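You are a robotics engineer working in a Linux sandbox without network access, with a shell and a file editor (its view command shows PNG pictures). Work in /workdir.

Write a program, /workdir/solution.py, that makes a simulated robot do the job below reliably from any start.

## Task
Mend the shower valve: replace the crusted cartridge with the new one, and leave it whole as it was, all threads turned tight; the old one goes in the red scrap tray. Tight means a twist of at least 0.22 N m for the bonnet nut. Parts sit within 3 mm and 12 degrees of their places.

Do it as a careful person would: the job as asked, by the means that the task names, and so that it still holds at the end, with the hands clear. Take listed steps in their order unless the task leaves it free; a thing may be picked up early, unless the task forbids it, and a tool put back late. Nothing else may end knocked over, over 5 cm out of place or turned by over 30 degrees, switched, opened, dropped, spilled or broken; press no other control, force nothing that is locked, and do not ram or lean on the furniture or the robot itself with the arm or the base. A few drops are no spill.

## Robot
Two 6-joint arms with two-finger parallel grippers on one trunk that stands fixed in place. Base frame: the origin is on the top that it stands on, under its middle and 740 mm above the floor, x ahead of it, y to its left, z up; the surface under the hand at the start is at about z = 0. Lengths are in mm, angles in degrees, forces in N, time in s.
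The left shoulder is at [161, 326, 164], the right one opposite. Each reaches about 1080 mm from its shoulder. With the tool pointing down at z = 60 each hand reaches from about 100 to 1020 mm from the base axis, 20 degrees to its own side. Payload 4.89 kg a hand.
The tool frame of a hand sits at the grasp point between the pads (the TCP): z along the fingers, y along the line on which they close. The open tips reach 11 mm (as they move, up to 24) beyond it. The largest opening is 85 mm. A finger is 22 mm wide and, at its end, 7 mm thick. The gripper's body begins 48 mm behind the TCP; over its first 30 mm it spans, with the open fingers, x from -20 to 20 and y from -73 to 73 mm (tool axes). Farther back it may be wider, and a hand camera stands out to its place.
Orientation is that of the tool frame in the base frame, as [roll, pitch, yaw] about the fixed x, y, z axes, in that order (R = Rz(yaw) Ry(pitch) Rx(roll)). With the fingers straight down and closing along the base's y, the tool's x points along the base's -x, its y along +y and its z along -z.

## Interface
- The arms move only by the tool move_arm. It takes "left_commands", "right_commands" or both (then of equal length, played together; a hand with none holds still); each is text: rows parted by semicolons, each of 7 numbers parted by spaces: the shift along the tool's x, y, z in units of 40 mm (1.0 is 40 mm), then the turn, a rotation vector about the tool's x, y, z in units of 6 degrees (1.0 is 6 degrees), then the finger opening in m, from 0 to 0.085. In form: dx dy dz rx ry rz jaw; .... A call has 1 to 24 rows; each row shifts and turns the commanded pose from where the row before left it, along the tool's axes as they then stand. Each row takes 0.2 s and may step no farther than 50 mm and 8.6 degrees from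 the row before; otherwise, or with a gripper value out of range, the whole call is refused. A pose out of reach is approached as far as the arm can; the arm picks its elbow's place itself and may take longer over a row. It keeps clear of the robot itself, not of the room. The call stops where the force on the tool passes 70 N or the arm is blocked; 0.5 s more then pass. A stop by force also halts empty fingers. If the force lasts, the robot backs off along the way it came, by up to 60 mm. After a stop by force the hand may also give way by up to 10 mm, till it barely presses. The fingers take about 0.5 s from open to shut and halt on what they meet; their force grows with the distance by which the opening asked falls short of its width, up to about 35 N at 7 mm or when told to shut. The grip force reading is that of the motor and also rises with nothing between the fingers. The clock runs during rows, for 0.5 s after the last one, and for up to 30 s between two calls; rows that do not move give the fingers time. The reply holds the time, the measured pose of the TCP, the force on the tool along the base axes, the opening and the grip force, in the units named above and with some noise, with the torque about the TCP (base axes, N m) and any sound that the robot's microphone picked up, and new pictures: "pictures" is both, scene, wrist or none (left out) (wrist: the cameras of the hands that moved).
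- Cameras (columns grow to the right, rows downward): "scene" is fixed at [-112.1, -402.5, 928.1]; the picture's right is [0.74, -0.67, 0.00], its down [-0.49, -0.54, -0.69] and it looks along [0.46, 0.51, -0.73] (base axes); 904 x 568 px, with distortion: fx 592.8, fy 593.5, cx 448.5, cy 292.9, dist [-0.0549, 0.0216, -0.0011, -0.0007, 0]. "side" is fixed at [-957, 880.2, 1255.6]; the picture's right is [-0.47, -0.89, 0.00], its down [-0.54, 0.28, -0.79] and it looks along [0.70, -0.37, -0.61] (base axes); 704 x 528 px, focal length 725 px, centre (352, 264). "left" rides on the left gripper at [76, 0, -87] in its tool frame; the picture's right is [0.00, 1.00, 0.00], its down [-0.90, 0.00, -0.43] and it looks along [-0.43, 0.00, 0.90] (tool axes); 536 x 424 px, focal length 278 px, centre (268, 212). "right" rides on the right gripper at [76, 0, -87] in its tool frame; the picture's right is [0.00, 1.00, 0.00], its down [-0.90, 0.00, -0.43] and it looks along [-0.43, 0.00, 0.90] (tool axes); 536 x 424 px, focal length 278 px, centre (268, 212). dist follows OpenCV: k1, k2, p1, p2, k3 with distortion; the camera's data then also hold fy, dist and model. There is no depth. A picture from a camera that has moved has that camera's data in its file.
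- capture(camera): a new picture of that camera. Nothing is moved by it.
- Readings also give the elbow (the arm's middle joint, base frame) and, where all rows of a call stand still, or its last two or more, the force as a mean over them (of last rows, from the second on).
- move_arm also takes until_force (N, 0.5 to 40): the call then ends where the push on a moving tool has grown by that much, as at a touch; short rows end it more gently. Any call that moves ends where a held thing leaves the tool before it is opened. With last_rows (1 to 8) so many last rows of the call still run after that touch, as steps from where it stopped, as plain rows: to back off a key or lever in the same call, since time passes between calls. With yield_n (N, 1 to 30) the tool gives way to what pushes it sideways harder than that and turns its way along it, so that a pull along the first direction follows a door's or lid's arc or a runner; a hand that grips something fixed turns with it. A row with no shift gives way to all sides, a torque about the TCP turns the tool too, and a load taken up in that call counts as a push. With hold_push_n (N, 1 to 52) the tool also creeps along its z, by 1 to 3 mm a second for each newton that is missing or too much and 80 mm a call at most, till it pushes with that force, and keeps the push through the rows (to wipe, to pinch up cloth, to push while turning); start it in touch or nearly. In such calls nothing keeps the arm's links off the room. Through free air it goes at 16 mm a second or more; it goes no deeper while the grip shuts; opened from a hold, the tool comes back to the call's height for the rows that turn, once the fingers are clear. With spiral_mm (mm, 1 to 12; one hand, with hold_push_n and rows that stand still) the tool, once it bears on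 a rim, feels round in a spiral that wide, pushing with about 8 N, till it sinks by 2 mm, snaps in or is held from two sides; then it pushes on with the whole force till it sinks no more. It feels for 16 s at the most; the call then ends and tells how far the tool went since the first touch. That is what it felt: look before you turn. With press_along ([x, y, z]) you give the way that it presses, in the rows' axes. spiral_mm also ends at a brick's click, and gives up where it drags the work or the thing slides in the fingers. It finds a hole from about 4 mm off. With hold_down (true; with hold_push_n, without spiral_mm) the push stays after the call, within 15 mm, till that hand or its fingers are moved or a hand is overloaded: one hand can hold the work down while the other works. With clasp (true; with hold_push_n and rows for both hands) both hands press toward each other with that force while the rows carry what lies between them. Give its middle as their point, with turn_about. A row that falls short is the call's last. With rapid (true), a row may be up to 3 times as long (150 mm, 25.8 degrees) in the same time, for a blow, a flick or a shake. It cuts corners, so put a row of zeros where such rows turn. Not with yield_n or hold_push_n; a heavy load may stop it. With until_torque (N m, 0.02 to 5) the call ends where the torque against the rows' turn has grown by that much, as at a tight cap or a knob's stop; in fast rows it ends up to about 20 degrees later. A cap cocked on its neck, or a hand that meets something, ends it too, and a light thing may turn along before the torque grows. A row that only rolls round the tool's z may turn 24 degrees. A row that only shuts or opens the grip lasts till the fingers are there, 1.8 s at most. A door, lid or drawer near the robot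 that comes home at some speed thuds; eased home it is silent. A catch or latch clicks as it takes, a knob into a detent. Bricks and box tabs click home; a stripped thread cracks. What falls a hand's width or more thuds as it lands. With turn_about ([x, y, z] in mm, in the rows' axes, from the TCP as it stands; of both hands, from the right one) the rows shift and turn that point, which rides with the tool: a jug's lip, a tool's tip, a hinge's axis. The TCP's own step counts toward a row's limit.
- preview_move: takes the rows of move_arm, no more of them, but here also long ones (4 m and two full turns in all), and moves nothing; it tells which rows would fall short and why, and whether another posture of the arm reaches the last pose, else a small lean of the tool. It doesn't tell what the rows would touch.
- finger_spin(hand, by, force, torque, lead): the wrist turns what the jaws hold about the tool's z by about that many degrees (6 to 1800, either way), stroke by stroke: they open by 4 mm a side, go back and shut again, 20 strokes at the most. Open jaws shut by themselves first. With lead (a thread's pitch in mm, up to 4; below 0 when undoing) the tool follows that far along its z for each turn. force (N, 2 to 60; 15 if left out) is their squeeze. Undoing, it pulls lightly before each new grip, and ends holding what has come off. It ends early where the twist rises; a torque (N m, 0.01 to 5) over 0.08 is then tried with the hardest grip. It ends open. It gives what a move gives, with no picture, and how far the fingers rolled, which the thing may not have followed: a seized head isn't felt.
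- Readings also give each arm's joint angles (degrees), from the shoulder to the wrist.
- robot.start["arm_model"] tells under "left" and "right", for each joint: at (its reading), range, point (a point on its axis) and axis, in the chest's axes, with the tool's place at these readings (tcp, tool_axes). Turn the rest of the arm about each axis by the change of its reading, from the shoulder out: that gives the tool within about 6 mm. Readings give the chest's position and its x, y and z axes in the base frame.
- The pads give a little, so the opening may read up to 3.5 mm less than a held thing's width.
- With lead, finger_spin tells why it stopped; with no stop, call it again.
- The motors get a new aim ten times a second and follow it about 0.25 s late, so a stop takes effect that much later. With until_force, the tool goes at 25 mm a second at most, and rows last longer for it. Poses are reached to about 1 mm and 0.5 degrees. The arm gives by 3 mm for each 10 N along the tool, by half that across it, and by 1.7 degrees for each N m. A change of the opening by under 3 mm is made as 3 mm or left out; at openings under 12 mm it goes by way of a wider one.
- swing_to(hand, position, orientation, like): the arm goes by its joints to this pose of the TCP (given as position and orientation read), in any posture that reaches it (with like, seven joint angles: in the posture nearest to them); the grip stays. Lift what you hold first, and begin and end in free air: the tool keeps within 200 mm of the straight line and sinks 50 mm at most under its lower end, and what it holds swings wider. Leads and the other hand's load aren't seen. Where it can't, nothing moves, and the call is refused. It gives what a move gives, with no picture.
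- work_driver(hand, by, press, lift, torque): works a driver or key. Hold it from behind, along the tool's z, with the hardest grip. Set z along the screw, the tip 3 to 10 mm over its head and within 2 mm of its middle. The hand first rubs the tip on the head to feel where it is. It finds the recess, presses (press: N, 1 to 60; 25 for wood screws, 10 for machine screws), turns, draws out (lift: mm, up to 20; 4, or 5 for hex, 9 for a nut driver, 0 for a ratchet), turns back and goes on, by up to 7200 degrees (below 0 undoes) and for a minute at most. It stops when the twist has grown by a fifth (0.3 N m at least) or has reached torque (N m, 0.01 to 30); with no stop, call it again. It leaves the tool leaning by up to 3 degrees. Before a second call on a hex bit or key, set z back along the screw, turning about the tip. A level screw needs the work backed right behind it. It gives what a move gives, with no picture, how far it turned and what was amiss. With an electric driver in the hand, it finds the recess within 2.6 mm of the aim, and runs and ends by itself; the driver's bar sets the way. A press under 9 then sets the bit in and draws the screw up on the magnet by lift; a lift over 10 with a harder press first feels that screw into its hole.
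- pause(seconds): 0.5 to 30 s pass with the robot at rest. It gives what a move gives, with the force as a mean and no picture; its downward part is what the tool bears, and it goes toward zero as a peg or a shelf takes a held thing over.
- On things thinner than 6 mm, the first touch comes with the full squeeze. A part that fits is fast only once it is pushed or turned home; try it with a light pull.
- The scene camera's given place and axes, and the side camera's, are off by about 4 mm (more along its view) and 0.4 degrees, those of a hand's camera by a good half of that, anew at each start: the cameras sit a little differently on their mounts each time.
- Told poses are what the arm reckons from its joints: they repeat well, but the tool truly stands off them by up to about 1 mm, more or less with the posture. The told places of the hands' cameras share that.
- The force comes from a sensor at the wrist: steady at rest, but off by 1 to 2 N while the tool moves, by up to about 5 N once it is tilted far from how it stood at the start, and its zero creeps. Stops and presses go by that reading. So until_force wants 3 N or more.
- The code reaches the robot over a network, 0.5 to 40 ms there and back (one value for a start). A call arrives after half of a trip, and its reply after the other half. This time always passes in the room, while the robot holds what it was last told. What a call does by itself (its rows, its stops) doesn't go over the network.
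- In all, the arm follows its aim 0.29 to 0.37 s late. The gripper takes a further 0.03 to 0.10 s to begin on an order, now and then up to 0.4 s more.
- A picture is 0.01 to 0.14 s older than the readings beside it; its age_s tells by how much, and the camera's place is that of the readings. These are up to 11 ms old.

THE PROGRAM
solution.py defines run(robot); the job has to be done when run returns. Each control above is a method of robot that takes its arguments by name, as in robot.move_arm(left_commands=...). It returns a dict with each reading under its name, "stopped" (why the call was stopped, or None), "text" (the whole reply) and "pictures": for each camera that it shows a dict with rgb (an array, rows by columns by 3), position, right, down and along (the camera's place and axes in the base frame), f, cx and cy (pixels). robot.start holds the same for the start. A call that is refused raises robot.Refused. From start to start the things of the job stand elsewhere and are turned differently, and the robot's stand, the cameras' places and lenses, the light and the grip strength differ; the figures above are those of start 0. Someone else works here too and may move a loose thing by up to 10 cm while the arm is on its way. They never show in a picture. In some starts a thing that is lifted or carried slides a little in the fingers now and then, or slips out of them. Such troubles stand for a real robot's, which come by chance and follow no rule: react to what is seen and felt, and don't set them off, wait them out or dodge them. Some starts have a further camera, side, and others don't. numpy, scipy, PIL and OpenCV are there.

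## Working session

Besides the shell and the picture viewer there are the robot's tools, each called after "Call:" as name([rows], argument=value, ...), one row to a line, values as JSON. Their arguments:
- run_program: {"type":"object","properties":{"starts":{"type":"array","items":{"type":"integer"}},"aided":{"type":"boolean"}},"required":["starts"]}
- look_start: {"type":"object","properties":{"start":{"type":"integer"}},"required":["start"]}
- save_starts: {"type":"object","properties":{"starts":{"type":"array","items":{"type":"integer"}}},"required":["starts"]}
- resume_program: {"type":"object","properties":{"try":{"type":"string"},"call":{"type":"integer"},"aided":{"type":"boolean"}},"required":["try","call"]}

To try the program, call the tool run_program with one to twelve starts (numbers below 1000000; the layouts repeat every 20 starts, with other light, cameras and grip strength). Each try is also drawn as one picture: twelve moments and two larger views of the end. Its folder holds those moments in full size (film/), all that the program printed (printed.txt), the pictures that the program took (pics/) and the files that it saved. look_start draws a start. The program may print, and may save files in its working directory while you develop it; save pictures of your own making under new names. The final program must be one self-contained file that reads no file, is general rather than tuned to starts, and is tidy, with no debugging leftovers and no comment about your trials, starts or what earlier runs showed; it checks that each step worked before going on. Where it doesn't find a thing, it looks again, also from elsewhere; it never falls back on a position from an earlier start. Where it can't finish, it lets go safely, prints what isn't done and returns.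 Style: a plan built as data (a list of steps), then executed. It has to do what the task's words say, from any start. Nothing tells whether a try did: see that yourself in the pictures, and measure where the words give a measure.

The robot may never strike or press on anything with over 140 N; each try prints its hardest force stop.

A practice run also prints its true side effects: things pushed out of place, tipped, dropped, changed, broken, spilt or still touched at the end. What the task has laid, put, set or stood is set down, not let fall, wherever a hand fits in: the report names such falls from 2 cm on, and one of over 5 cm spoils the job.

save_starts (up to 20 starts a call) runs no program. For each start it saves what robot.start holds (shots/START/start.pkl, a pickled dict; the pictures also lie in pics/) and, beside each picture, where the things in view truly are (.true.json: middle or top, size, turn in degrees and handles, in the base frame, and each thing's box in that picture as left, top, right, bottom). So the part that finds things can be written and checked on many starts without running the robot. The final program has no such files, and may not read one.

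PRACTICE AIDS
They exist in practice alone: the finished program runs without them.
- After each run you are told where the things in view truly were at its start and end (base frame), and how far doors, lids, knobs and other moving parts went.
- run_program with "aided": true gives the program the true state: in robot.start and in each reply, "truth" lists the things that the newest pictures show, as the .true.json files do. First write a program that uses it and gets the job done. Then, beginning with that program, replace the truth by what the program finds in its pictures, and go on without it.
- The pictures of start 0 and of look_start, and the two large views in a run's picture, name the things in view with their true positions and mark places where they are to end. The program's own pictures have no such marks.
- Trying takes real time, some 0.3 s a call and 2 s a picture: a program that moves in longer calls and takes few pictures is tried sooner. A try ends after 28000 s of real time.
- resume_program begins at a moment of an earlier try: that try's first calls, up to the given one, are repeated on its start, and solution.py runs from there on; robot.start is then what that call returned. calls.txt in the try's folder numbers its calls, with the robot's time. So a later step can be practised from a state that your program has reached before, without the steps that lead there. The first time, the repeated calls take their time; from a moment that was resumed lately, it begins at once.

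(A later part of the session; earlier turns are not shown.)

```bash
cd /workdir && sed -n 1,420p dev/p3_job.py
```

```text
# ---------------------------------------------------------------------------------------------
# The parts: how they rest, how they are gripped and where they belong
# ---------------------------------------------------------------------------------------------

@dataclass(frozen=True)
class Part:
    width: float            # of its round body
    height: float
    grip: float             # the TCP above its foot when it stands
    seat: float             # its foot above the bench when it is home on the valve
    proud: float            # how much higher it sits before it is pressed or screwed home
    keyed: bool
    pressed_with: float     # the opening with which the finger tips meet its top


PARTS = {
    'handle': Part(36, 32.4, 28, 97.5, 0, True, 0),
    'sleeve': Part(60, 44.3, 30, 50, 1, False, 32),
    'nut': Part(54, 32.3, 25, 55, 5, False, 32),
    'old cartridge': Part(35, 82.4, 56, 36, 0, True, 0),
    'new cartridge': Part(35, 82.4, 56, 36, 0, True, 0),
}
PITCH = 1.5                 # of the nut's thread
TWIST = 0.45                # N m that the nut is tightened to; 0.22 are asked for
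TRAY_FLOOR = 4.0
MOST_LEAN = 68.0


def bulk(name, T):
    """Convex solids that enclose the thing."""
    if name == 'valve':
        return [block(T, -85, 85, -120, 120, 0, 12), block(T, -85, 85, -11, 11, 0, 38),
                block(T, -11, 11, -115, 115, 0, 38), drum(T, 60, 0, 50), drum(T, 22, 0, 66)]
    if name == 'tray':
        return [block(T, -80, 80, -65, 65, 0, 30)]
    if name == 'leaflet':
        return [block(T, 0, 193, -210, 210, 0, 265, [(-0.87, 0, 0.49, 0)])]
    if name == 'handle':
        return [drum(T, 18, 0, 33), block(T, -74, 0, -8, 8, 19, 29)]
    if name.endswith('cartridge'):
        return [drum(T, 18, 0, 46), drum(T, 10.5, 0, 62), drum(T, 4.5, 0, 83)]
    return [drum(T, PARTS[name].width / 2, 0, PARTS[name].height)]


def rolled(x=0.0, y=0.0, z=0.0):
    """A turn about x, y and z, the last one first."""
    return twist(turn=(x, 0, 0)) @ twist(turn=(0, y, 0)) @ frame(yaw=z)


def rests(name):
    """The ways in which the thing can rest on the bench, the upright one first."""
    tipped = {'handle': [rolled(90, 0, 10), rolled(-90, 0, -10), rolled(180)],
              'sleeve': [rolled(0, 90), rolled(180)], 'nut': [rolled(0, 90), rolled(180)],
              'old cartridge': [rolled(0, 90, 135)], 'new cartridge': [rolled(0, 90, 135)]}
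    return [SHAPES[name].resting(turn) for turn in [np.eye(4)] + tipped.get(name, [])]


def headings(name, rest, step):
    """The rest at every yaw at which it looks different."""
    if name in ('sleeve', 'nut') and abs(rest[2, 2]) > 0.99:
        return [rest]
    return [frame(yaw=yaw) @ rest for yaw in range(0, 180 if name in ('valve', 'tray') else 360, step)]


def grasps(name, upright):
    """Tool poses in the part's frame, each with the width between the pads and a cost."""
    part = PARTS[name]
    if upright:
        turns = [a for a in range(-180, 180, 15) if not part.keyed or abs(abs(a) - 90) >= 60]
        return [(frame(0, 0, part.grip, a) @ DOWN, part.width, abs(a) / 30 * part.keyed) for a in turns]
    if name == 'handle':
        pinches = [(frame(0, 0, 16), 36), (frame(-48, 0, 24), 13), (frame(-48, 0, 24) @ rolled(90), 8)]
    else:
        pinches = [(frame(0, 0, min(part.height / 2, 26), a), part.width) for a in range(0, 180, 15)]
    return [(centre @ rolled(0, swing, flip) @ DOWN @ frame(z=-back), width, back / 3)
            for centre, width in pinches for swing in range(0, 360, 10) for flip in (0, 180) for back in (0, 6, 12, 17)]


def middle_of(name, pose):
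    return apply(pose, [SHAPES[name].middle])[0]


def opening_for(width):
    return min(OPEN, width + 22)


# ---------------------------------------------------------------------------------------------
# Looking
# ---------------------------------------------------------------------------------------------

TOURS = [[(250, 150, 0), (400, 150, 0), (260, -80, 0), (350, 400, -90)],
         [(350, 150, -90), (330, -80, -90), (300, -250, -45), (250, 0, -170), (300, 200, 90), (380, 560, 45),
          (560, 420, 0), (560, -200, 0)]]
TOUR_HEIGHT = 380.0
CELL = 8.0
BENCH_X, BENCH_Y = (-160, 800), (-800, 880)
SURE, LIKELY = 0.84, 0.62


class Watcher:
    """Moves a hand camera about and keeps track of where the things are."""

    def __init__(self, robot):
        self.robot = robot
        self.arm, self.idle = Arm(robot, 'left'), Arm(robot, 'right')
        self.room = Room([self.arm, self.idle])
        self.room.solids['stands'] = [drum(twist(arm.foot), 80, 0, 20) for arm in self.room.arms]
        self.places = {}                    # name -> the pose in which it was seen last
        self.bench = None                   # for each cell: 1 bare bench, 0 something else, -1 not seen

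    def note(self, name, pose):
        self.places[name] = pose
        self.room.solids[name] = bulk(name, pose)

    def solids(self, *but):
        return [shape for name, shapes in self.room.solids.items() if name not in but for shape in shapes]

    def travel(self, goal, load=None):
        """Takes the hand to the goal through free air. False if there is no way."""
        arm = self.arm
        for legs in itertools.islice(self.room.routes(arm, goal, arm.jaw or arm.width, load), 8):
            path = [T for leg in legs for T in leg + leg[-1:]]
            if arm.allowed(path):
                arm.play(path)
                arm.trust_reading()
                return True
        return False

    def change_arms(self):
        """Folds the working arm away, high up, and goes on with the other one."""
        arm = self.arm
        if not self.travel(frame(*arm.foot[:2], 680, 45 * arm.hand) @ frame(190, 134 * arm.hand) @ DOWN):
            raise Trouble('the %s arm cannot be folded away' % arm.side)
        self.arm, self.idle = self.idle, arm

    def look(self):
        arm = self.arm
        arm.rest(1, pictures='wrist')
        balls = np.vstack([MAST, self.idle.body(), arm.posture(arm.pose[None])[0][0]])
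        return View(arm, arm.reply['pictures'][arm.side], balls)

    def tour(self, viewpoints):
        """Views from high above; they also tell where the bench is bare."""
        self.arm.jaw, views = OPEN, []
        for x, y, yaw in viewpoints:
            goal = frame(x, -self.arm.hand * y, TOUR_HEIGHT, -self.arm.hand * yaw) @ DOWN
            if self.room.clearance(self.arm, [goal])[0] > 0 and self.travel(goal):
                views.append(self.look())
        if not views:
            raise OutOfReach('no view of the bench')
        return views

    def close_views(self, point, count=2):
        """Views of the point from different sides."""
        arm, views = self.arm, []
        arm.jaw = OPEN
        ways = sorted(itertools.product(range(-180, 180, 30), (0, 40, 90, 140), (0, 70, 160)),
                      key=lambda way: abs(wrap(way[0] - yaw_of(arm.aim))) / 3 + way[1] + way[2])
        goals = np.array([frame(*point, yaw) @ frame(ahead, 0, up) @ DOWN for yaw, ahead, up in ways])
        misses = 0
        for goal in goals[self.room.clearance(arm, goals) > 3]:
            if all(abs(wrap(yaw_of(goal) - yaw_of(view.tool))) > 80 for view in views):
                if self.travel(goal):
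                    views.append(self.look())
                else:
                    misses += 1
            if len(views) == count or misses == 4:
                break
        return views

    def map_bench(self, views, missing=None):
        """Notes where the bench is bare; gives the places of small things that are not known yet."""
        cells = grid(*BENCH_X, *BENCH_Y, CELL, 15)
        green, count = np.zeros(len(cells)), np.zeros(len(cells))
        for view in views:
            rows, columns = view.pixels(view.project(cells))
            seen = (view.open[rows, columns] > 0) & unblocked(cells, view.eye, self.solids(missing), -14)
            green += seen * view.maps[GREEN][rows, columns]
            count += seen
        seen = np.where(count > 0, green > 0.5 * count, -1).reshape(len(np.unique(cells[:, 0])), -1)
        self.bench = seen if self.bench is None else np.where(seen < 0, self.bench, seen)
        _, _, sizes, centres = cv2.connectedComponentsWithStats((seen == 0).astype(np.uint8))
        near_bench = cv2.blur((seen == 1).astype(np.float32), (15, 15))
        return [np.array([BENCH_X[0] + CELL * i, BENCH_Y[0] + CELL * j, 0])
                for (j, i), area in zip(centres, sizes[:, 4]) if 4 <= area <= 200 and near_bench[int(i), int(j)] > 0.3]

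    def survey(self):
        """Finds the valve, the tray and the leaflet, and sees whether the valve is put together."""
        views, found = [], {}
        for viewpoints in TOURS:
            views += self.tour(viewpoints)
            found = {name: self.find_large(name, views) for name in ('valve', 'tray', 'leaflet')}
            if min(score for score, _ in found.values()) > 0.45:
                break
        for name, (score, pose) in found.items():
            if score > 0.4:
                self.note(name, pose)
        if not {'valve', 'tray'} <= set(self.places):
            raise Trouble('the valve or the tray is not to be seen')
        valve = self.places['valve']
        for name in ('old cartridge', 'nut', 'sleeve', 'handle'):
            self.note(name, raised(valve, PARTS[name].seat))
        self.room.solids['handle'] += bulk('handle', self.places['handle'] @ frame(yaw=180))
        close = self.calibrate(views)
        turns = [self.places['valve'] @ frame(yaw=yaw) for yaw in (0, 180)]
        valve = max(turns, key=lambda T: self.refit('handle', raised(T, PARTS['handle'].seat), close)[0])
        self.note('valve', valve)
        for name in ('old cartridge', 'nut', 'sleeve', 'handle'):
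            self.note(name, raised(valve, PARTS[name].seat))
        self.map_bench(views)
        return True

    def find_large(self, name, views):
        step = 20 if name == 'leaflet' else 10
        poses = headings(name, rests(name)[0], 10)
        if name == 'leaflet':
            poses = [pose for pose in poses if abs(yaw_of(pose)) <= 60]
        return search(SHAPES[name], poses, grid(100, 760, -400, 640, step), views)

    def calibrate(self, views=()):
        """Measures the valve and the camera's mount from views all round the valve."""
        valve = self.places['valve']
        close = self.close_views(raised(valve, 175)[:3, 3], 4)
        if len(close) < 2:
            raise OutOfReach('the valve cannot be seen from close by')
        blockers = self.solids('valve') + bulk('valve', valve)[1:3]
        valve = fit(SHAPES['valve'], valve, close + list(views), (8, 8, 0.03, 0.03, 0.03, 4), valve, blockers,
                    (14, 10, 6, 4, 2.5, 1.5, 1.5), calibrate=True)
        if likeness(SHAPES['valve'], valve, close, blockers) < 0.55:
            raise Trouble('the valve does not look as it should')
        self.note('valve', frame(*valve[:2, 3], 0, yaw_of(valve)))
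        return close

    def refit(self, name, pose, views, spread=(5, 5, 3, 3, 3, 5)):
        blockers = self.solids(name, 'tray')
        pose = fit(SHAPES[name], pose, views, spread, twist(middle_of(name, pose)), blockers)
        return likeness(SHAPES[name], pose, views, blockers), pose

    def supports(self, centre, reach):
        """Places round the centre, each at the height of what a thing would rest on there."""
        places = grid(centre[0] - reach, centre[0] + reach, centre[1] - reach, centre[1] + reach, 4)
        board, _, _, plate, _ = self.room.solids['valve']
        for shape, height in ((self.room.solids['tray'][0], TRAY_FLOOR), (board, 12), (plate, 50)):
            places[distance_to(shape, places * (1, 1, 0) + (0, 0, 1)) < 0, 2] = height
        return places

    def recognise(self, name, centre, views):
        """The likeness and the pose of the thing near the centre."""
        found = [self.refit(name, self.places[name], views)] if name in self.places else [(0.0, None)]
        if found[0][0] > SURE:
            return found[0]
        shape, blockers = SHAPES[name], self.solids(name, 'tray')
        places = self.supports(centre, 132) if name in PARTS else grid(
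            centre[0] - 130, centre[0] + 130, centre[1] - 130, centre[1] + 130, 6)
        if name in PARTS and norm(self.places['valve'][:2, 3] - centre[:2]) < 130:
            axis = np.array([(*self.places['valve'][:2, 3], z) for z in np.arange(PARTS[name].seat, 122, 2.5)])
            upright = [frame(yaw=yaw_of(pose)) for pose in headings(name, np.eye(4), 10)]
            found.append(search(shape, upright, axis, views, blockers, 4))
        for rest in rests(name):
            if max(score for score, _ in found) <= SURE + 0.04:
                found.append(search(shape, headings(name, rest, 12), places, views, blockers, 5))
        return max(found, key=lambda pair: pair[0])

    def settled(self, name, pose, views):
        """The pose with what is known added: on the valve's axis, at its seat, or flat on the bench."""
        valve, part = self.places['valve'], PARTS.get(name)
        if part and tilt_of(pose) > 6:
            return pose
        if name == 'new cartridge':
            pose = max((pose @ frame(yaw=yaw) for yaw in (0, 90, 180, 270)),
                       key=lambda T: key_shows(T, views, self.solids(name, 'tray')))
        yaw = yaw_of(self.places[name] if part and not part.keyed else pose)
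        if part and norm(pose[:2, 3] - valve[:2, 3]) < 2.5:
            if abs(pose[2, 3] - part.seat) > 2.5:
                return frame(*valve[:2, 3], pose[2, 3], yaw)
            return frame(*valve[:2, 3], part.seat, yaw_of(valve) if name.endswith('cartridge') else yaw)
        if not part or abs(pose[2, 3]) < 2.8:
            return self.refit(name, frame(*pose[:2, 3], 0, yaw), views, (3, 3, 0.01, 0.01, 0.01, 3))[1]
        return pose

    def guesses(self, name):
        """Places worth a close look, the likeliest first."""
        last = self.places[name][:3, 3] if name in self.places else self.places['valve'][:3, 3]
        if name in self.places:
            yield last
        for viewpoints in TOURS:
            views = self.tour(viewpoints)
            if name in PARTS:
                yield from sorted(self.map_bench(views, name), key=lambda place: norm(place - last))[:6]
            else:
                yield self.find_large(name, views)[1][:3, 3]
        if name in PARTS:
            yield from (self.places[thing][:3, 3] for thing in ('valve', 'tray'))

    def locate(self, name):
        """Looks for the thing, from close by and if need be all over the bench, and gives its pose."""
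        size = np.ptp(SHAPES[name].corners, axis=0)
        for guess in self.guesses(name):
            for _ in range(2):
                views = self.close_views((*guess[:2], max(guess[2] + size[2] + 45, size[0], 110)),
                                         3 if name == 'new cartridge' else 2)
                score, pose = self.recognise(name, guess, views) if views else (0.0, None)
                if score < 0.5:
                    break
                if score > LIKELY and norm(pose[:2, 3] - guess[:2]) < 50:
                    self.note(name, self.settled(name, pose, views))
                    return self.places[name]
                guess = pose[:3, 3]
        raise OutOfReach('the %s is not to be seen' % name)

    def confirm(self, name, view, within):
        """Makes sure that the thing is still where it was seen."""
        score, pose = self.refit(name, self.places[name], [view], (2, 2, 0.05, 0.05, 0.05, 2))
        if score < 0.5 or norm(middle_of(name, pose) - middle_of(name, self.places[name])) > within:
            raise Trouble('the %s is no longer where it was' % name)


# ---------------------------------------------------------------------------------------------
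# Handling
# ---------------------------------------------------------------------------------------------

STANDOFF = 70.0
NUDGES = [(0, 0), (0, 0), (1.2, 0), (-2.4, 0), (1.2, 3), (0, -6), (0, 3)]     # along the tool's x, and about its z


class Handler(Watcher):
    """Takes parts up and sets them down. Goals are lists of (cost, pose of the part)."""

    def __init__(self, robot):
        super().__init__(robot)
        self.held = None                    # the name of the part in the fingers
        self.hold = np.eye(4)               # its pose in the tool frame
        self.slid = False

    def on_valve(self, pose):
        return norm(pose[:2, 3] - self.places['valve'][:2, 3]) < 12 and tilt_of(pose) < 25

    def in_tray(self, name, pose):
        x, y, z = apply(inv(self.places['tray']), [middle_of(name, pose)])[0]
        return abs(x) < 70 and abs(y) < 55 and z < TRAY_FLOOR + PARTS[name].height / 2 + 5

    def parking(self, name):
        """Goals on bare bench beside the valve: upright if it can be, else one step nearer to that."""
        valve, cells = self.places['valve'], grid(*BENCH_X, *BENCH_Y, CELL)
        bare = cv2.distanceTransform((self.bench == 1).astype(np.uint8), cv2.DIST_L2, 3).ravel() * CELL
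        cells, bare = cells[bare > 40], bare[bare > 40]
        apart = np.min([distance_to(shape, cells + (0, 0, 8)) for shape in self.solids(name)], 0)
        reach = np.min([norm(cells - foot, axis=1) for foot in (self.arm.foot, self.idle.foot, (0, 0, 0))], 0)
        costs = (norm(cells - valve[:3, 3], axis=1) + 4 * (95 - np.minimum(apart, bare + 20)).clip(0)
                 + 2 * (280 - reach).clip(0) + 1000 * (apart < 55)) / 25
        turns = [(0.8 * tilt_of(rest), rest) for rest in rests(name)]
        if name == 'handle':
            turns += [(20, SHAPES[name].resting(rolled(roll))) for roll in (25, -25)]
            turns += [(92, SHAPES[name].resting(rolled(roll))) for roll in (113, -113)]
        goals = []
        for _ in range(5):
            k = costs.argmin()
            goals += [(costs[k] + cost + abs(yaw) / 25, frame(*cells[k], yaw_of(valve) + yaw) @ rest)
                      for cost, rest in turns for yaw in range(-180, 180, 30)]
            costs = np.where(norm(cells - cells[k], axis=1) < 80, np.inf, costs)
        return goals

    def room_for_hand(self, name, poses, grasp, width):
        """Spare room for the hand that takes or leaves the part at each of the poses."""
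        tools, spare = poses @ grasp, np.full(len(poses), -1000.0)
        usable = np.flatnonzero(lean_of(tools) <= MOST_LEAN)
        if len(usable):
            tools, first = tools[usable], poses[usable[0]]
            ignore = [name] + ['tray'] * int(self.in_tray(name, first))
            if self.on_valve(first):
                ignore += ['valve'] + [other for other in PARTS if other in self.places and self.on_valve(self.places[other])]
            spare[usable] = np.min([self.room.clearance(self.arm, tools @ frame(z=-back), opening, ignore=ignore)
                                    for back, opening in ((0, width), (0, opening_for(width)), (STANDOFF, OPEN))], 0)
        return spare

    def merits(self, name, goals, grasp, width, cap=20.0):
        costs, poses = (np.array(column) for column in zip(*goals))
        spare = np.minimum(self.room_for_hand(name, poses, grasp, width), cap)
        return np.where(spare > 0, spare / 2 - costs - lean_of(poses @ grasp) / 10, -np.inf)

    def choose_grasps(self, name, pose, goals):
        """The grasps, best first, with which the part can be taken and also be left at one of the goals."""
        options = []
        for grasp, width, cost in grasps(name, tilt_of(pose) < (25 if self.on_valve(pose) else 8)):
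            spare = self.room_for_hand(name, pose[None], grasp, width)[0]
            if spare > 0:
                merit = self.merits(name, goals, grasp, width, min(spare, 20)).max()
                turn = abs(wrap(yaw_of(pose @ grasp) - yaw_of(self.arm.aim)))
                options.append((merit - cost - lean_of(pose @ grasp) / 10 - turn / 200, grasp, width))
        return [option[1:] for option in sorted(options, key=lambda option: -option[0]) if option[0] > -np.inf]

    def reach_round(self, name, pose, choices):
        """Brings the open fingers round the part, with the first of the grasps to which there is a way."""
        arm = self.arm
        for grasp, width in choices[:4]:
            arm.jaw = opening_for(width)
            if self.travel(pose @ grasp @ frame(z=-STANDOFF)):
                self.confirm(name, self.look(), 3)
                if arm.line(pose @ grasp, 5, until_force=8):
                    raise Trouble('the fingers touched something on their way to the %s' % name)
                self.confirm(name, self.look(), 3)
                return width
        raise OutOfReach('no way to the %s' % name)

    def take(self, name, pose, choices):
        arm = self.arm
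        width = self.reach_round(name, pose, choices)
        arm.grip(0)
        if abs(arm.width - width) > 5:
            raise Trouble('the fingers missed the %s' % name)
        hold = inv(arm.pose) @ pose
        if tilt_of(pose) < 1:
            hold[1, 3] = 0
        if name == 'nut' and self.on_valve(pose):
            self.unscrew(pose[2, 3])
        self.held, self.hold, self.slid = name, hold, False
        del self.room.solids[name]
        self.lift()
```

```bash
cd /workdir && sed -n 420,1000p dev/p3_job.py
```

```text
        self.lift()

    def unscrew(self, foot):
        """Turns the gripped nut, stroke by stroke, until a light pull lifts it."""
        arm, part = self.arm, PARTS['nut']
        start, rise, top = arm.aim, 0.0, max(0, part.seat + part.proud - foot)
        ignore = ['valve', 'nut', 'old cartridge', 'new cartridge']
        ends = []
        for way in (1, -1):
            spare = self.room.clearance(arm, [start @ frame(yaw=way * a) for a in range(5, 80, 5)], 70, ignore=ignore)
            ends.append(start @ frame(yaw=way * 5 * np.cumprod(spare > 0).sum()))
        sweep, turned_by = wrap(yaw_of(ends[1]) - yaw_of(ends[0])), 0
        while sweep > 25 and turned_by < 2200:
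            stroke = wrap(yaw_of(ends[1]) - yaw_of(arm.aim))
            turned_by += stroke
            rise = min(top, turned_by * PITCH / 360)
            arm.line(raised(ends[1], rise + 2))
            if not arm.line(raised(arm.aim, 6), 1, until_force=7):
                return
            arm.line(raised(ends[1], rise))
            arm.grip(part.width + 13)
            arm.line(raised(ends[0], rise))
            arm.trust_reading()
            arm.line(raised(ends[0], rise))
            arm.grip(0)
        raise Trouble('the nut does not come off')

    def gauge(self):
        """Sees how the part sits in the fingers."""
        name, view = self.held, self.look()
        shape, pose = SHAPES[name], view.tool @ self.hold
        if self.arm.width < 4:
            raise Trouble('the %s has left the fingers' % name)
        kept, (score, seen) = held_pose(shape, pose, view)
        if max(kept, score) < LIKELY:
            raise Trouble('the %s is not to be seen between the fingers' % name)
        if score > kept + 0.05 and (norm(middle_of(name, seen) - middle_of(name, pose)) > 3.5
                                    or tilt_of(inv(pose) @ seen) > 4):
            self.hold, self.slid = inv(view.tool) @ seen, True
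        return view

    def headroom(self, name, pose):
        """How far the part has to rise from the pose to be well above everything."""
        points = apply(pose, SHAPES[name].corners)
        rise = max(0.0, 22 - points[:, 2].min())
        while min(distance_to(shape, points + (0, 0, rise)).min() for shape in self.solids(name)) < 16:
            rise += 2
        return rise

    def lift(self):
        arm = self.arm
        for _ in range(4):
            rise = self.headroom(self.held, arm.aim @ self.hold)
            if rise < 3:
                return
            if arm.line(raised(arm.aim, rise), 5, until_force=20):
                raise Trouble('the %s is stuck' % self.held)
            self.gauge()
        raise Trouble('the %s keeps sliding' % self.held)

    def set_down(self, goals):
        """Carries the held part to the best of the goals, lowers it until it rests there and lets go."""
        arm, name = self.arm, self.held
        merits = self.merits(name, goals, inv(self.hold), arm.width)
        load = apply(self.hold, SHAPES[name].corners[::7])
        for goal in (goals[k][1] for k in np.argsort(-merits)[:6] if merits[k] > -np.inf):
            over = raised(goal, self.headroom(name, goal))
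            if self.on_valve(goal) and self.slid:
                raise Trouble('the %s has slid in the fingers' % name)
            if self.travel(over @ inv(self.hold), load):
                break
        else:
            raise OutOfReach('no way to set the %s down' % name)
        view = self.gauge()
        if self.in_tray(name, goal):
            self.room.solids[name] = bulk(name, arm.pose @ self.hold)
            try:
                self.confirm('tray', view, 8)
            finally:
                del self.room.solids[name]
        arm.line(over @ inv(self.hold))
        if self.on_valve(goal):
            self.feel_home(goal)
        else:
            self.lower(goal[2, 3] - 6, 5)
            self.gauge()
            if (arm.pose @ self.hold)[2, 3] > goal[2, 3] + 8:
                self.room.solids['obstacle %d' % len(self.room.solids)] = [drum(twist(goal[:3, 3] * (1, 1, 0)), 30, 0, 20)]
                raise Trouble('something is in the way of the %s' % name)
        self.note(name, goal)
        self.release()

    def lower(self, height, force):
        arm = self.arm
        return arm.line(raised(arm.aim, height - (arm.aim @ self.hold)[2, 3]), 5, until_force=force)

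    def feel_home(self, goal):
        """Lowers the part onto the valve; where it catches, gives way to the push and feels round."""
        arm, free = self.arm, self.arm.force
        for shift, turn in NUDGES:
            if self.slid:
                raise Trouble('the %s has slid in the fingers' % self.held)
            self.lower(goal[2, 3] - 5, 10)
            if (arm.pose @ self.hold)[2, 3] < goal[2, 3] + 3:
                return
            self.gauge()
            arm.line(twist((arm.force - free) * (0.15, 0.15, 0) + (0, 0, 1.2)) @ arm.aim @ frame(shift, 0, 0, turn))
        raise Trouble('the %s does not go onto its seat' % self.held)

    def release(self):
        arm = self.arm
        if arm.jaw == 0:
            arm.grip(opening_for(arm.width))
        self.held = None
        arm.line(arm.aim @ frame(z=-STANDOFF), 10)

    def let_go(self):
        """After a mishap: sets down whatever is in the fingers and draws the hand back."""
        arm, name = self.arm, self.held
        arm.rest(5)
        if name and arm.width >= 4:
            try:
                self.gauge()
                self.lift()
                return self.set_down(self.parking(name))
            except Trouble:
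                arm.rest(5)
        if name:
            if arm.width >= 4:
                balls = arm.balls(arm.aim[None], hand_balls(arm.width))[0]
                arm.line(raised(arm.aim, min(-1, 2 - (balls[:, 2] - balls[:, 3]).min())), 5, until_force=5)
            x, y, z = (arm.pose @ self.hold)[:3, 3]
            self.note(name, frame(x, y, max(z, 0) * self.on_valve(frame(x, y)), yaw_of(arm.pose @ self.hold)))
        self.release()


# ---------------------------------------------------------------------------------------------
# The job. Each step looks first, does the next thing that is needed, and tells whether it is done.
# ---------------------------------------------------------------------------------------------

class Job(Handler):

    def get_ready(self):
        for arm in (self.arm, self.idle):
            arm.line(raised(arm.aim, max(0, TOUR_HEIGHT - arm.aim[2, 3])))
        self.arm, self.idle = self.room.arms[::-1]
        self.change_arms()
        return True

    def find(self, name):
        return self.locate(name) is not None

    def move(self, name, pose, goals=()):
        """Takes the part to one of the goals; where that cannot be done at once, to a better place on the bench."""
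        choices = self.choose_grasps(name, pose, goals) if goals and tilt_of(pose) < 8 else []
        if not choices:
            goals = self.parking(name)
            choices = self.choose_grasps(name, pose, goals)
        self.take(name, pose, choices)
        self.set_down(goals)
        return False

    def take_off(self, name):
        pose = self.locate(name)
        return (tilt_of(pose) < 5 and pose[2, 3] < 2) or self.move(name, pose)

    def scrap(self, name):
        tray, pose = self.locate('tray'), self.locate(name)
        return self.in_tray(name, pose) or self.move(name, pose, [
            (np.hypot(x, y) / 8, tray @ frame(x, y, TRAY_FLOOR, yaw))
            for x in (-40, -20, 0, 20, 40) for y in (-25, 0, 25) for yaw in range(0, 360, 30)])

    def put_on(self, name):
        part, pose = PARTS[name], self.locate(name)
        seat = raised(self.places['valve'], part.seat + part.proud)
        if not self.on_valve(pose):
            return self.move(name, pose, [(abs(yaw) / 10, seat @ frame(yaw=yaw))
                                          for yaw in ([0] if part.keyed else range(-180, 180, 30))])
        if tilt_of(pose) > 6 or pose[2, 3] > seat[2, 3] + 3 or (part.keyed and abs(yaw_of(inv(seat) @ pose)) > 9):
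            return self.move(name, pose)
        if name == 'nut':
            self.tighten(pose)
        return abs(self.press(name, pose) - part.seat) < 2.5 or self.move(name, self.locate(name))

    def tighten(self, pose):
        arm = self.arm
        self.reach_round('nut', pose, self.choose_grasps('nut', pose, [(0, pose)]))
        for _ in range(8):
            reply = arm.read(self.robot.finger_spin(hand=arm.side, by=1800, force=20, lead=PITCH, torque=TWIST))
            arm.aim, arm.jaw = arm.pose.copy(), opening_for(PARTS['nut'].width)
            height = max(arm.aim[2, 3], PARTS['nut'].seat + PARTS['nut'].grip)
            arm.line(frame(*pose[:2, 3], height, yaw_of(arm.aim)) @ DOWN)
            if 'rose to the torque' in (reply['stopped'] or '') and self.resists_twist():
                return self.release()
        raise Trouble('the nut does not come tight')

    def resists_twist(self):
        """Grips the nut anew and turns it on, slowly: whether it holds the full twist."""
        arm = self.arm
        arm.grip(0)
        tight = arm.play([arm.aim @ frame(yaw=0.25 * k) for k in range(1, 25)], until_torque=TWIST)
        arm.grip(opening_for(arm.width))
        return tight

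    def press(self, name, pose):
        """Presses on the part's top with the finger tips, and gives the height of its foot as felt."""
        arm, part = self.arm, PARTS[name]
        reach = part.height + tip_depth(part.pressed_with)
        for grasp, _ in self.choose_grasps(name, pose, [(0, pose)])[:4]:
            over = raised(pose @ grasp, reach - part.grip + 35)
            arm.jaw = part.pressed_with
            if self.travel(over):
                arm.line(raised(over, -27))
                arm.line(raised(over, -55), 5, until_force=32)
                foot = arm.pose[2, 3] - reach
                arm.line(over)
                return foot
        raise OutOfReach('no way to press on the %s' % name)

    def withdraw(self):
        self.arm.jaw = OPEN
        return bool(self.tour(TOURS[0]))


PLAN = [
    ('clear the idle arm away', Job.get_ready),
    ('find the valve and the scrap tray', Job.survey),
    ('find the new cartridge', Job.find, 'new cartridge'),
    ('take the handle off', Job.take_off, 'handle'),
    ('take the sleeve off', Job.take_off, 'sleeve'),
    ('unscrew the bonnet nut', Job.take_off, 'nut'),
    ('put the crusted cartridge in the scrap tray', Job.scrap, 'old cartridge'),
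    ('put the new cartridge in', Job.put_on, 'new cartridge'),
    ('screw the bonnet nut on tight', Job.put_on, 'nut'),
    ('put the sleeve back', Job.put_on, 'sleeve'),
    ('put the handle back', Job.put_on, 'handle'),
    ('take the hands clear', Job.withdraw),
]
PASSES = 12


def recover(job, trouble):
    try:
        job.let_go()
        if isinstance(trouble, OutOfReach) and 'valve' in job.places:
            job.change_arms()
            job.calibrate()
    except (Trouble, job.robot.Refused) as further:
        print('  and then:', further)


def carry_out(job, action, *what):
    for _ in range(PASSES):
        try:
            if action(job, *what):
                return True
        except (Trouble, job.robot.Refused) as trouble:
            print('  trouble:', trouble)
            recover(job, trouble)
    return False


def run(robot):
    job = Job(robot)
    for number, (label, *step) in enumerate(PLAN):
        print(label)
        if not carry_out(job, *step):
            print('NOT DONE:', '; '.join(label for label, *_ in PLAN[number:-1]))
            return
    print('the valve is mended')
```

```bash
cd /workdir && cat dev/spy.py dev/log.py dev/h.py dev/h2.py dev/pk.py; cat runs/023_start0/printed.txt | head -80; ls runs/023_start0 runs/023_start9
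```

```text
# ---- development only -------------------------------------------------------------------------
import pickle, time
np.set_printoptions(precision=2, suppress=True, linewidth=160)
class Spy:
    def __init__(s, robot):
        s.r, s.start, s.Refused, s.n, s.tag, s.truth, s.time = robot, robot.start, robot.Refused, 0, '', {}, 0
        s.note(robot.start); s.calls = 0; s.hook = None
    def note(s, rep):
        for t in rep.get('truth') or []: s.truth[t['name']] = t
        s.time = rep.get('time', s.time)
    def __getattr__(s, name):
        def call(**kw):
            rep = getattr(s.r, name)(**kw); s.note(rep); s.calls += 1
            for cam, pic in (rep.get('pictures') or {}).items():
                if cam in ('left', 'right') and cam + '_position' in rep:
                    s.n += 1
                    d = dict(png=cv2.imencode('.png', pic['rgb'][:, :, ::-1])[1], cam=cam, tag=s.tag, truth=rep.get('truth'), call=s.calls,
                             p=rep[cam + '_position'], o=rep[cam + '_orientation'], w=rep[cam + '_gripper_width'], f=pic['f'], cx=pic['cx'], cy=pic['cy'])
                    pickle.dump(d, open('v%03d.pkl' % s.n, 'wb'))
            if 'text' in rep and name != 'preview_move':
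                extra = [l for l in rep['text'].split('\n') if not l.startswith(('left_', 'right_', 'chest', 'time', 'left joints', 'right joints', 'stopped in row', 'taken', 'stops so far', 'head pan'))]
                if extra: print('   [%d %.0fs %s]' % (s.calls, s.time, name), ' | '.join(extra)[:230])
            if s.hook: s.hook(name, rep)
            return rep
        return call

# ---- dev logging --------------------------------------------------------------------------------
import traceback, sys
TN={'handle':'lever handle','sleeve':'trim sleeve','nut':'bonnet nut','old cartridge':'crusted cartridge','new cartridge':'new cartridge','tray':'red scrap tray'}
def fmt(x):
    if isinstance(x,np.ndarray) and x.shape==(4,4): return '<%.1f %.1f %.1f y%.0f t%.0f>'%(*x[:3,3],yaw_of(x),tilt_of(x))
    if isinstance(x,np.ndarray): return str(x) if x.size<7 else 'arr'
    if isinstance(x,float): return '%.2f'%x
    if isinstance(x,tuple): return '('+', '.join(map(fmt,x))+')'
    if isinstance(x,list): return '[%d]'%len(x)
    if isinstance(x,View): return 'view'
    return str(x)
def tr(job,name):
    t=job.robot.truth.get(TN.get(name))
    return '' if not t else 'TRUE %s y%s t%s'%(t.get('centre') or t.get('top'),wrap(t['yaw']+90),t.get('tilt'))
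def trace(cls,meth,extra=None):
    f=getattr(cls,meth)
    def g(self,*a,**k):
        t=time.process_time(); c=self.robot.calls; old=self.robot.tag
        if meth in('locate','gauge','confirm','tour','calibrate'): self.robot.tag=meth+' '+(a[0] if a and isinstance(a[0],str) else str(getattr(self,'held','') or ''))
        try: r=f(self,*a,**k)
        except Trouble: print('    %s(%s) raised, calls %d-%d'%(meth,', '.join(map(fmt,a)),c,self.robot.calls), extra(self,a,None) if extra else ''); raise
        finally: self.robot.tag=old
        print('    %s(%s) -> %s  [c%d v%d %.1fs]'%(meth,', '.join(map(fmt,a)),fmt(r),self.robot.calls,self.robot.n,time.process_time()-t), extra(self,a,r) if extra else '')
        return r
    setattr(cls,meth,g)
trace(Watcher,'locate',lambda s,a,r:('mid %s '%middle_of(a[0],r) if r is not None else '')+tr(s,a[0]))
trace(Watcher,'recognise'); trace(Watcher,'find_large'); trace(Watcher,'change_arms')
trace(Watcher,'calibrate',lambda s,a,r:fmt(s.places['valve'])+' mount %s'%(s.arm.mount[:3,3]-[75.6,0,-86.4]))
trace(Watcher,'map_bench',lambda s,a,r:[tuple(int(v) for v in p[:2]) for p in r])
trace(Handler,'choose_grasps',lambda s,a,r:r and 'tool '+fmt(a[1]@r[0][0]@DOWN)+' w%d'%r[0][1])
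trace(Handler,'unscrew'); trace(Handler,'let_go')
trace(Handler,'lower',lambda s,a,r:'at '+fmt(s.arm.pose@s.hold)+' F %s'%s.arm.force)
trace(Job,'press',lambda s,a,r:tr(s,a[0])); trace(Job,'resists_twist',lambda s,a,r:tr(s,'nut'))
_held_pose=held_pose
def held_pose(shape,pose,view):
    kept,(score,seen)=r=_held_pose(shape,pose,view); D=inv(pose)@seen
    d=(apply(seen,[shape.middle])[0]-apply(pose,[shape.middle])[0])@view.tool[:3,:3]
    if kept<.75 or score>kept+.05: print('      held %.2f %.2f moved %s tilt %.1f w %.1f v%d'%(kept,score,d,tilt_of(D),view.arm.width,view.arm.robot.n), fmt(pose))
    return r
_look=Watcher.look
_gauge=Handler.gauge
def gauge(self):
    self.robot.tag='gauge '+self.held; return _gauge(self)
Handler.gauge=gauge
_confirm=Watcher.confirm
def confirm(self,name,view,within):
    score,pose=self.refit(name,self.places[name],[view],(2,2,.05,.05,.05,2)); d=norm(middle_of(name,pose)-middle_of(name,self.places[name]))
    if score<.72 or d>within*.6: print('      confirm %s %.2f %.1f v%d'%(name,score,d,self.robot.n),tr(self,name))
    return _confirm(self,name,view,within)
Watcher.confirm=confirm
_travel=Watcher.travel
def travel(self,goal,load=None):
    t=time.process_time(); r=_travel(self,goal,load)
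    if not r or time.process_time()-t>1.5: print('      travel',r,fmt(self.arm.aim@DOWN),'->',fmt(goal@DOWN),'%.1fs'%(time.process_time()-t))
    return r
Watcher.travel=travel
_play=Arm.play
def play(self,poses,**o):
    t0=self.torque; r=_play(self,poses,**o)
    if 'until_torque' in o: print('      twist',t0,'->',self.torque,'F',self.force)
    return r
Arm.play=play
_run=run
def run(robot):
    robot=Spy(robot); t=time.process_time()
    try: _run(robot)
    except Exception: traceback.print_exc(file=sys.stdout)
    print('calls',robot.calls,'time',robot.time,'cpu %.0f'%(time.process_time()-t))
import pickle, glob, sys, time, re
exec(open('/workdir/dev/p1_motion.py').read()+open('/workdir/dev/p2_vision.py').read())
sys.path.insert(0,'/workdir/dev'); from pk import ld, sheet, lab
np.set_printoptions(precision=2, suppress=True, linewidth=170)
class Rb: pass
TN={'handle':'lever handle','sleeve':'trim sleeve','nut':'bonnet nut','old cartridge':'crusted cartridge','new cartridge':'new cartridge'}
def setup(run):
    r=Rb(); r.start=pickle.load(open('/workdir/shots/%d/start.pkl'%(int(re.search(r'start(\d+)',run).group(1))%20),'rb'))
    L,R=Arm(r,'left'),Arm(r,'right')
    h=np.radians(45); R.aim=frame(60 + 190 * np.cos(h) - 134 * np.sin(h), -420 + 190 * np.sin(h) + 134 * np.cos(h), 680, 45) @ DOWN
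    for A in (L,R):
        A.mount=np.eye(4); a=np.array([-0.4308,0,0.9025]); a/=norm(a); A.mount[:3,:3]=np.array([[0,1,0],[-a[2],0,a[0]],a]).T; A.mount[:3,3]=[75.6,0,-86.4]
    return L,R
def mk(L,R,d):
    L.read({'left_position':d['p'],'left_orientation':d['o'],'left_ft_force':[0,0,0],'left_torque':[0,0,0],'left_gripper_width':d['w']}); L.aim=L.pose
    v=View(L,dict(rgb=d['bgr'][:,:,::-1],f=d['f'],cx=d['cx'],cy=d['cy']),np.vstack([MAST,R.body(),L.posture(L.pose[None])[0][0]])); v.d=d; return v
def load(run,*tags):
    out=[]
    for f in sorted(glob.glob(run+'/v*.pkl')):
        d=pickle.load(open(f,'rb'))
        if any(d['tag'].startswith(t) for t in tags): out.append(ld(f))
    return out
def tru(d,n):
    t={t['name']:t for t in d['truth']}
    if n=='valve':
        c=t['trim sleeve']['centre']; return frame(c[0],c[1])
    if n=='tray': t=t['red scrap tray']; return frame(*t['top'][:2],0,t['yaw']+90)
    if n=='leaflet': t=t['leaflet']; return frame(*t['centre'][:2],0,t['yaw']+90)@frame(-96)
    t=t[TN[n]]; return frame(*t['centre'][:2], t['centre'][2]-{'handle':16,'sleeve':22,'nut':16}.get(n,41), t['yaw']+90) @ frame({'handle':28,'sleeve':0,'nut':0}.get(n,2))
def draw(v,items,s=1,mask=True,crop=None):
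    im=v.d['bgr'].copy()
    if mask: im[v.open==0]=im[v.open==0]//2+np.uint8([60,0,60])
    im=cv2.resize(im,None,fx=s,fy=s,interpolation=cv2.INTER_CUBIC)
    for n,T in items:
        P=(SHAPES[n] if isinstance(n,str) else n).contour(T,v.eye)[0]
        for u in (v.project(P)+.5)*s-.5:
            if 0<=u[0]<im.shape[1]-1 and 0<=u[1]<im.shape[0]-1: im[int(round(u[1])),int(round(u[0]))]=(255,0,255) if s<2 else (255,255,0)
    if crop: im=im[crop[1]*s:crop[3]*s,crop[0]*s:crop[2]*s]
    return lab(im,v.d['file'][-17:-4]+' '+v.d['tag'])
RUNS=sorted(glob.glob('/workdir/runs/011_*')+glob.glob('/workdir/runs/019_*')+glob.glob('/workdir/runs/020_*'))
def valve_blockers(V): return [drum(V,33,50.5,97),drum(V,20,97,131),block(V,-77,0,-10,10,112,128),block(V,-115,115,-11,11,12,38),block(V,-11,11,-115,115,12,38)]
def calib(run,shape=None):
    L,R=setup(run); D=load(run,'calib'); vs=[mk(L,R,d) for d in D]; V=tru(D[0],'valve')
    V=fit(shape or SHAPES['valve'],V,vs,(5,5,.3,.3,.3,3),V,valve_blockers(V),(10,6,4,2.5,1.5,1.5),True)
    return L,R,V,vs
def resid(shape,T,views,blockers=(),reach=2):
    E=[];W=[]
    for v in views:
        p,st,ln,_,_=shape.contour(T,v.eye); k=v.sees(p)&unblocked(p,v.eye,blockers)
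        if not k.any(): continue
        q,n,tr=v.find_edges(p[k],st[k],reach); E.append(((v.project(p[k])-q)*n).sum(1)); W.append(np.c_[tr,ln[k]])
    E,W=np.concatenate(E),np.concatenate(W)
    return (W[:,0]*W[:,1]*np.exp(-(E/.6)**2)).sum()/W[:,1].sum()
SH={'handle':'handle','sleeve':'sleeve','nut':'nut','new cartridge':'new','old cartridge':'old'}
def table_views(run,L,R,n):
    D=load(run,'look '+SH[n],'over '+SH[n],'at '+SH[n]); k=[i for i,d in enumerate(D) if d['tag'].startswith('look')]
    if len(k)<2: return []
    D=D[k[-2]:]
    try:
        T=[tru(d,n) for d in D]
    except KeyError: return []
    if norm(T[0][:3,3]-T[-1][:3,3])>2: return []
    return [mk(L,R,d) for d in D]
import pickle, glob, sys, time, re
exec(open('/workdir/dev/p1_motion.py').read()+open('/workdir/dev/p2_vision.py').read()+open('/workdir/dev/p3_job.py').read())
_src=open('/workdir/dev/h.py').read().split('\n',2)[2]; exec(_src)
def offjob(run):
    r=Rb(); r.start=pickle.load(open('/workdir/shots/%d/start.pkl'%(int(re.search(r'start(\d+)',run).group(1))%20),'rb'))
    J=Job(r); L,R=setup(run); J.arm,J.idle=L,R; J.room.arms=[L,R]; return J,L,R
def pics(run,*nums): return [ld(run+'/v%03d.pkl'%n) for n in nums]
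import pickle, glob, sys, cv2, numpy as np
def ld(f):
    d=pickle.load(open(f,'rb')); d['bgr']=cv2.imdecode(d['png'],1); d['file']=f; return d
def sheet(ims, out='dev/a.png', cols=3, s=1.0):
    ims=[cv2.resize(i,None,fx=s,fy=s,interpolation=cv2.INTER_AREA if s<1 else cv2.INTER_CUBIC) for i in ims]
    h,w=max(i.shape[0] for i in ims),max(i.shape[1] for i in ims); cols=min(cols,len(ims))
    W=np.zeros((h*((len(ims)+cols-1)//cols),w*cols,3),np.uint8)
    for k,i in enumerate(ims): W[k//cols*h:k//cols*h+i.shape[0],k%cols*w:k%cols*w+i.shape[1]]=i
    cv2.imwrite(out,W)
def lab(i,t):
    i=np.ascontiguousarray(i); cv2.putText(i,t,(3,12),0,.42,(0,255,255),1,cv2.LINE_AA); return i
if __name__=='__main__':
    import argparse
    a=argparse.ArgumentParser(); a.add_argument('f',nargs='+'); a.add_argument('-c',type=int,default=3); a.add_argument('-s',type=float,default=1); a.add_argument('-x',type=int,nargs=4); a.add_argument('-t'); a.add_argument('-n',type=int,default=99)
    a=a.parse_args(); ims=[]
    for f in a.f:
        d=ld(f)
        if a.t and not any(t in d['tag'] for t in a.t.split(',')): continue
        i=d['bgr']
        if a.x: i=i[a.x[1]:a.x[3],a.x[0]:a.x[2]]
        ims.append(lab(i,f.replace('runs/','').replace('.pkl','').replace('start','s')+' '+d['tag']))
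    sheet(ims[:a.n],cols=a.c,s=a.s)
clear the idle arm away
    change_arms() -> None  [c4 v0 0.0s] 
find the valve and the scrap tray
    find_large(valve, [4]) -> (0.68, <205.4 190.1 -0.4 y0 t0>)  [c16 v4 4.1s] 
    find_large(tray, [4]) -> (0.62, <238.9 429.8 -0.7 y16 t0>)  [c16 v4 2.9s] 
    find_large(leaflet, [4]) -> (0.94, <411.1 63.0 1.1 y14 t1>)  [c16 v4 0.7s] 
      travel False <350.2 400.2 379.6 y-90 t0> -> <205.4 190.1 174.6 y-90 t0> 3.0s
      travel False <350.2 400.2 379.6 y-90 t0> -> <205.4 190.1 174.6 y-60 t0> 3.2s
      travel False <350.2 400.2 379.6 y-90 t0> -> <205.4 190.1 174.6 y-120 t0> 3.0s
      travel False <350.2 400.2 379.6 y-90 t0> -> <205.4 190.1 174.6 y-30 t0> 3.2s
    calibrate([4]) raised, calls 16-16 <205.4 190.1 -0.4 y0 t0> mount [ 1.3  0.3 -0.1]
  trouble: the valve cannot be seen from close by
    let_go() -> None  [c18 v4 0.0s] 
      travel False <350.1 400.2 449.6 y-90 t0> -> <99.6 190.9 680.0 y-45 t0> 3.8s
    change_arms() raised, calls 18-18 
  and then: the left arm cannot be folded away
      travel False <350.1 400.2 449.6 y-90 t0> -> <250.0 150.0 380.0 y-0 t0> 3.2s
      travel False <350.1 400.2 449.6 y-90 t0> -> <400.0 150.0 380.0 y-0 t0> 3.3s
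      travel False <350.1 400.2 449.6 y-90 t0> -> <260.0 -80.0 380.0 y-0 t0> 3.9s
    find_large(valve, [1]) -> (0.71, <209.8 192.4 -0.4 y-180 t0>)  [c21 v5 1.2s] 
    find_large(tray, [1]) -> (0.62, <239.3 429.7 -0.4 y16 t0>)  [c21 v5 0.8s] 
    find_large(leaflet, [1]) -> (0.86, <414.4 64.5 -0.3 y14 t0>)  [c21 v5 0.2s] 
      travel False <349.9 399.8 380.1 y-90 t0> -> <209.8 192.4 174.6 y-90 t0> 3.0s
      travel False <349.9 399.8 380.1 y-90 t0> -> <209.8 192.4 174.6 y-60 t0> 3.0s
      travel False <349.9 399.8 380.1 y-90 t0> -> <209.8 192.4 174.6 y-120 t0> 3.2s
      travel False <349.9 399.8 380.1 y-90 t0> -> <209.8 192.4 174.6 y-30 t0> 3.1s
    calibrate([1]) raised, calls 21-21 <209.8 192.4 -0.4 y-180 t0> mount [ 1.3  0.3 -0.1]
  trouble: the valve cannot be seen from close by
    let_go() -> None  [c23 v5 0.0s] 
      travel False <349.9 399.9 450.1 y-90 t0> -> <99.6 190.9 680.0 y-45 t0> 3.8s
    change_arms() raised, calls 23-23 
  and then: the left arm cannot be folded away
      travel False <349.9 399.9 450.1 y-90 t0> -> <250.0 150.0 380.0 y-0 t0> 3.2s
      travel False <349.9 399.9 450.1 y-90 t0> -> <400.0 150.0 380.0 y-0 t0> 3.3s
      travel False <349.9 399.9 450.1 y-90 t0> -> <260.0 -80.0 380.0 y-0 t0> 3.9s
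    find_large(valve, [1]) -> (0.71, <209.9 192.5 -0.3 y-180 t0>)  [c26 v6 1.2s] 
    find_large(tray, [1]) -> (0.63, <239.5 429.5 -0.4 y17 t0>)  [c26 v6 0.8s] 
    find_large(leaflet, [1]) -> (0.86, <414.6 64.1 -0.2 y14 t0>)  [c26 v6 0.2s] 
      travel False <350.1 399.9 379.7 y-90 t0> -> <209.9 192.5 174.7 y-90 t0> 3.1s
      travel False <350.1 399.9 379.7 y-90 t0> -> <209.9 192.5 174.7 y-120 t0> 3.1s
      travel False <350.1 399.9 379.7 y-90 t0> -> <209.9 192.5 174.7 y-60 t0> 3.2s
      travel False <350.1 399.9 379.7 y-90 t0> -> <209.9 192.5 174.7 y-150 t0> 2.9s
    calibrate([1]) raised, calls 26-26 <209.9 192.5 -0.3 y-180 t0> mount [ 1.3  0.3 -0.1]
  trouble: the valve cannot be seen from close by
    let_go() -> None  [c28 v6 0.0s] 
      travel False <350.2 399.9 449.7 y-90 t0> -> <99.6 190.9 680.0 y-45 t0> 3.7s
    change_arms() raised, calls 28-28 
  and then: the left arm cannot be folded away
      travel False <350.2 399.9 449.7 y-90 t0> -> <250.0 150.0 380.0 y-0 t0> 3.1s
      travel False <350.2 399.9 449.7 y-90 t0> -> <400.0 150.0 380.0 y-0 t0> 3.2s
      travel False <350.2 399.9 449.7 y-90 t0> -> <260.0 -80.0 380.0 y-0 t0> 4.0s
    find_large(valve, [1]) -> (0.71, <209.8 193.0 -0.3 y-180 t0>)  [c31 v7 1.2s] 
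    find_large(tray, [1]) -> (0.59, <238.8 429.5 -0.5 y17 t0>)  [c31 v7 0.8s] 
    find_large(leaflet, [1]) -> (0.86, <414.5 64.4 -0.1 y14 t0>)  [c31 v7 0.2s] 
      travel False <349.6 400.5 380.2 y-90 t0> -> <209.8 193.0 174.7 y-90 t0> 3.0s
      travel False <349.6 400.5 380.2 y-90 t0> -> <209.8 193.0 174.7 y-120 t0> 3.0s
      travel False <349.6 400.5 380.2 y-90 t0> -> <209.8 193.0 174.7 y-60 t0> 3.0s
      travel False <349.6 400.5 380.2 y-90 t0> -> <209.8 193.0 174.7 y-150 t0> 2.8s
    calibrate([1]) raised, calls 31-31 <209.8 193.0 -0.3 y-180 t0> mount [ 1.3  0.3 -0.1]
  trouble: the valve cannot be seen from close by
    let_go() -> None  [c33 v7 0.0s] 
      travel False <349.7 400.5 450.2 y-90 t0> -> <99.6 190.9 680.0 y-45 t0> 3.7s
    change_arms() raised, calls 33-33 
  and then: the left arm cannot be folded away
      travel False <349.7 400.5 450.2 y-90 t0> -> <250.0 150.0 380.0 y-0 t0> 3.1s
      travel False <349.7 400.5 450.2 y-90 t0> -> <400.0 150.0 380.0 y-0 t0> 3.3s
      travel False <349.7 400.5 450.2 y-90 t0> -> <260.0 -80.0 380.0 y-0 t0> 4.0s
    find_large(valve, [1]) -> (0.71, <210.0 192.4 -0.3 y-180 t0>)  [c36 v8 1.2s] 
    find_large(tray, [1]) -> (0.62, <239.2 429.6 -0.5 y17 t0>)  [c36 v8 0.8s] 
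    find_large(leaflet, [1]) -> (0.86, <414.6 64.4 -0.2 y14 t0>)  [c36 v8 0.2s] 
      travel False <350.1 399.8 380.0 y-90 t0> -> <210.0 192.4 174.7 y-90 t0> 3.0s
      travel False <350.1 399.8 380.0 y-90 t0> -> <210.0 192.4 174.7 y-60 t0> 2.9s
      travel False <350.1 399.8 380.0 y-90 t0> -> <210.0 192.4 174.7 y-120 t0> 3.1s
      travel False <350.1 399.8 380.0 y-90 t0> -> <210.0 192.4 174.7 y-30 t0> 3.2s
    calibrate([1]) raised, calls 36-36 <210.0 192.4 -0.3 y-180 t0> mount [ 1.3  0.3 -0.1]
  trouble: the valve cannot be seen from close by
    let_go() -> None  [c38 v8 0.0s] 
      travel False <350.1 399.9 450.0 y-90 t0> -> <99.6 190.9 680.0 y-45 t0> 3.8s
    change_arms() raised, calls 38-38 
  and then: the left arm cannot be folded away
runs/023_start0:
calls.txt
film
film.png
pics
printed.txt
solution.py
v001.pkl
v002.pkl
v003.pkl
v004.pkl
v005.pkl
v006.pkl
v007.pkl
v008.pkl
v009.pkl
v010.pkl
v011.pkl
v012.pkl
v013.pkl
v014.pkl
v015.pkl

runs/023_start9:
calls.txt
film
film.png
pics
printed.txt
solution.py
v001.pkl
v002.pkl
v003.pkl
v004.pkl
v005.pkl
v006.pkl
v007.pkl
v008.pkl
v009.pkl
v010.pkl
v011.pkl
v012.pkl
v013.pkl
v014.pkl
v015.pkl
v016.pkl
v017.pkl
v018.pkl
v019.pkl
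v020.pkl
v021.pkl
v022.pkl
v023.pkl
v024.pkl
v025.pkl
v026.pkl
v027.pkl
v028.pkl
v029.pkl
v030.pkl
v031.pkl
v032.pkl
v033.pkl
v034.pkl
v035.pkl
v036.pkl
v037.pkl
v038.pkl
v039.pkl
v040.pkl
v041.pkl
v042.pkl
v043.pkl
v044.pkl
v045.pkl
v046.pkl
v047.pkl
v048.pkl
v049.pkl
v050.pkl
v051.pkl
v052.pkl
v053.pkl
v054.pkl
v055.pkl
v056.pkl
v057.pkl
v058.pkl
v059.pkl
v060.pkl
v061.pkl
v062.pkl
v063.pkl
v064.pkl
v065.pkl
v066.pkl
v067.pkl
v068.pkl
v069.pkl
v070.pkl
v071.pkl
v072.pkl
v073.pkl
v074.pkl
v075.pkl
v076.pkl
v077.pkl
v078.pkl
v079.pkl
v080.pkl
v081.pkl
v082.pkl
v083.pkl
v084.pkl
v085.pkl
v086.pkl
v087.pkl
v088.pkl
v089.pkl
v090.pkl
v091.pkl
v092.pkl
v093.pkl
v094.pkl
v095.pkl
v096.pkl
v097.pkl
v098.pkl
v099.pkl
v100.pkl
v101.pkl
v102.pkl
v103.pkl
v104.pkl
v105.pkl
v106.pkl
v107.pkl
v108.pkl
v109.pkl
```

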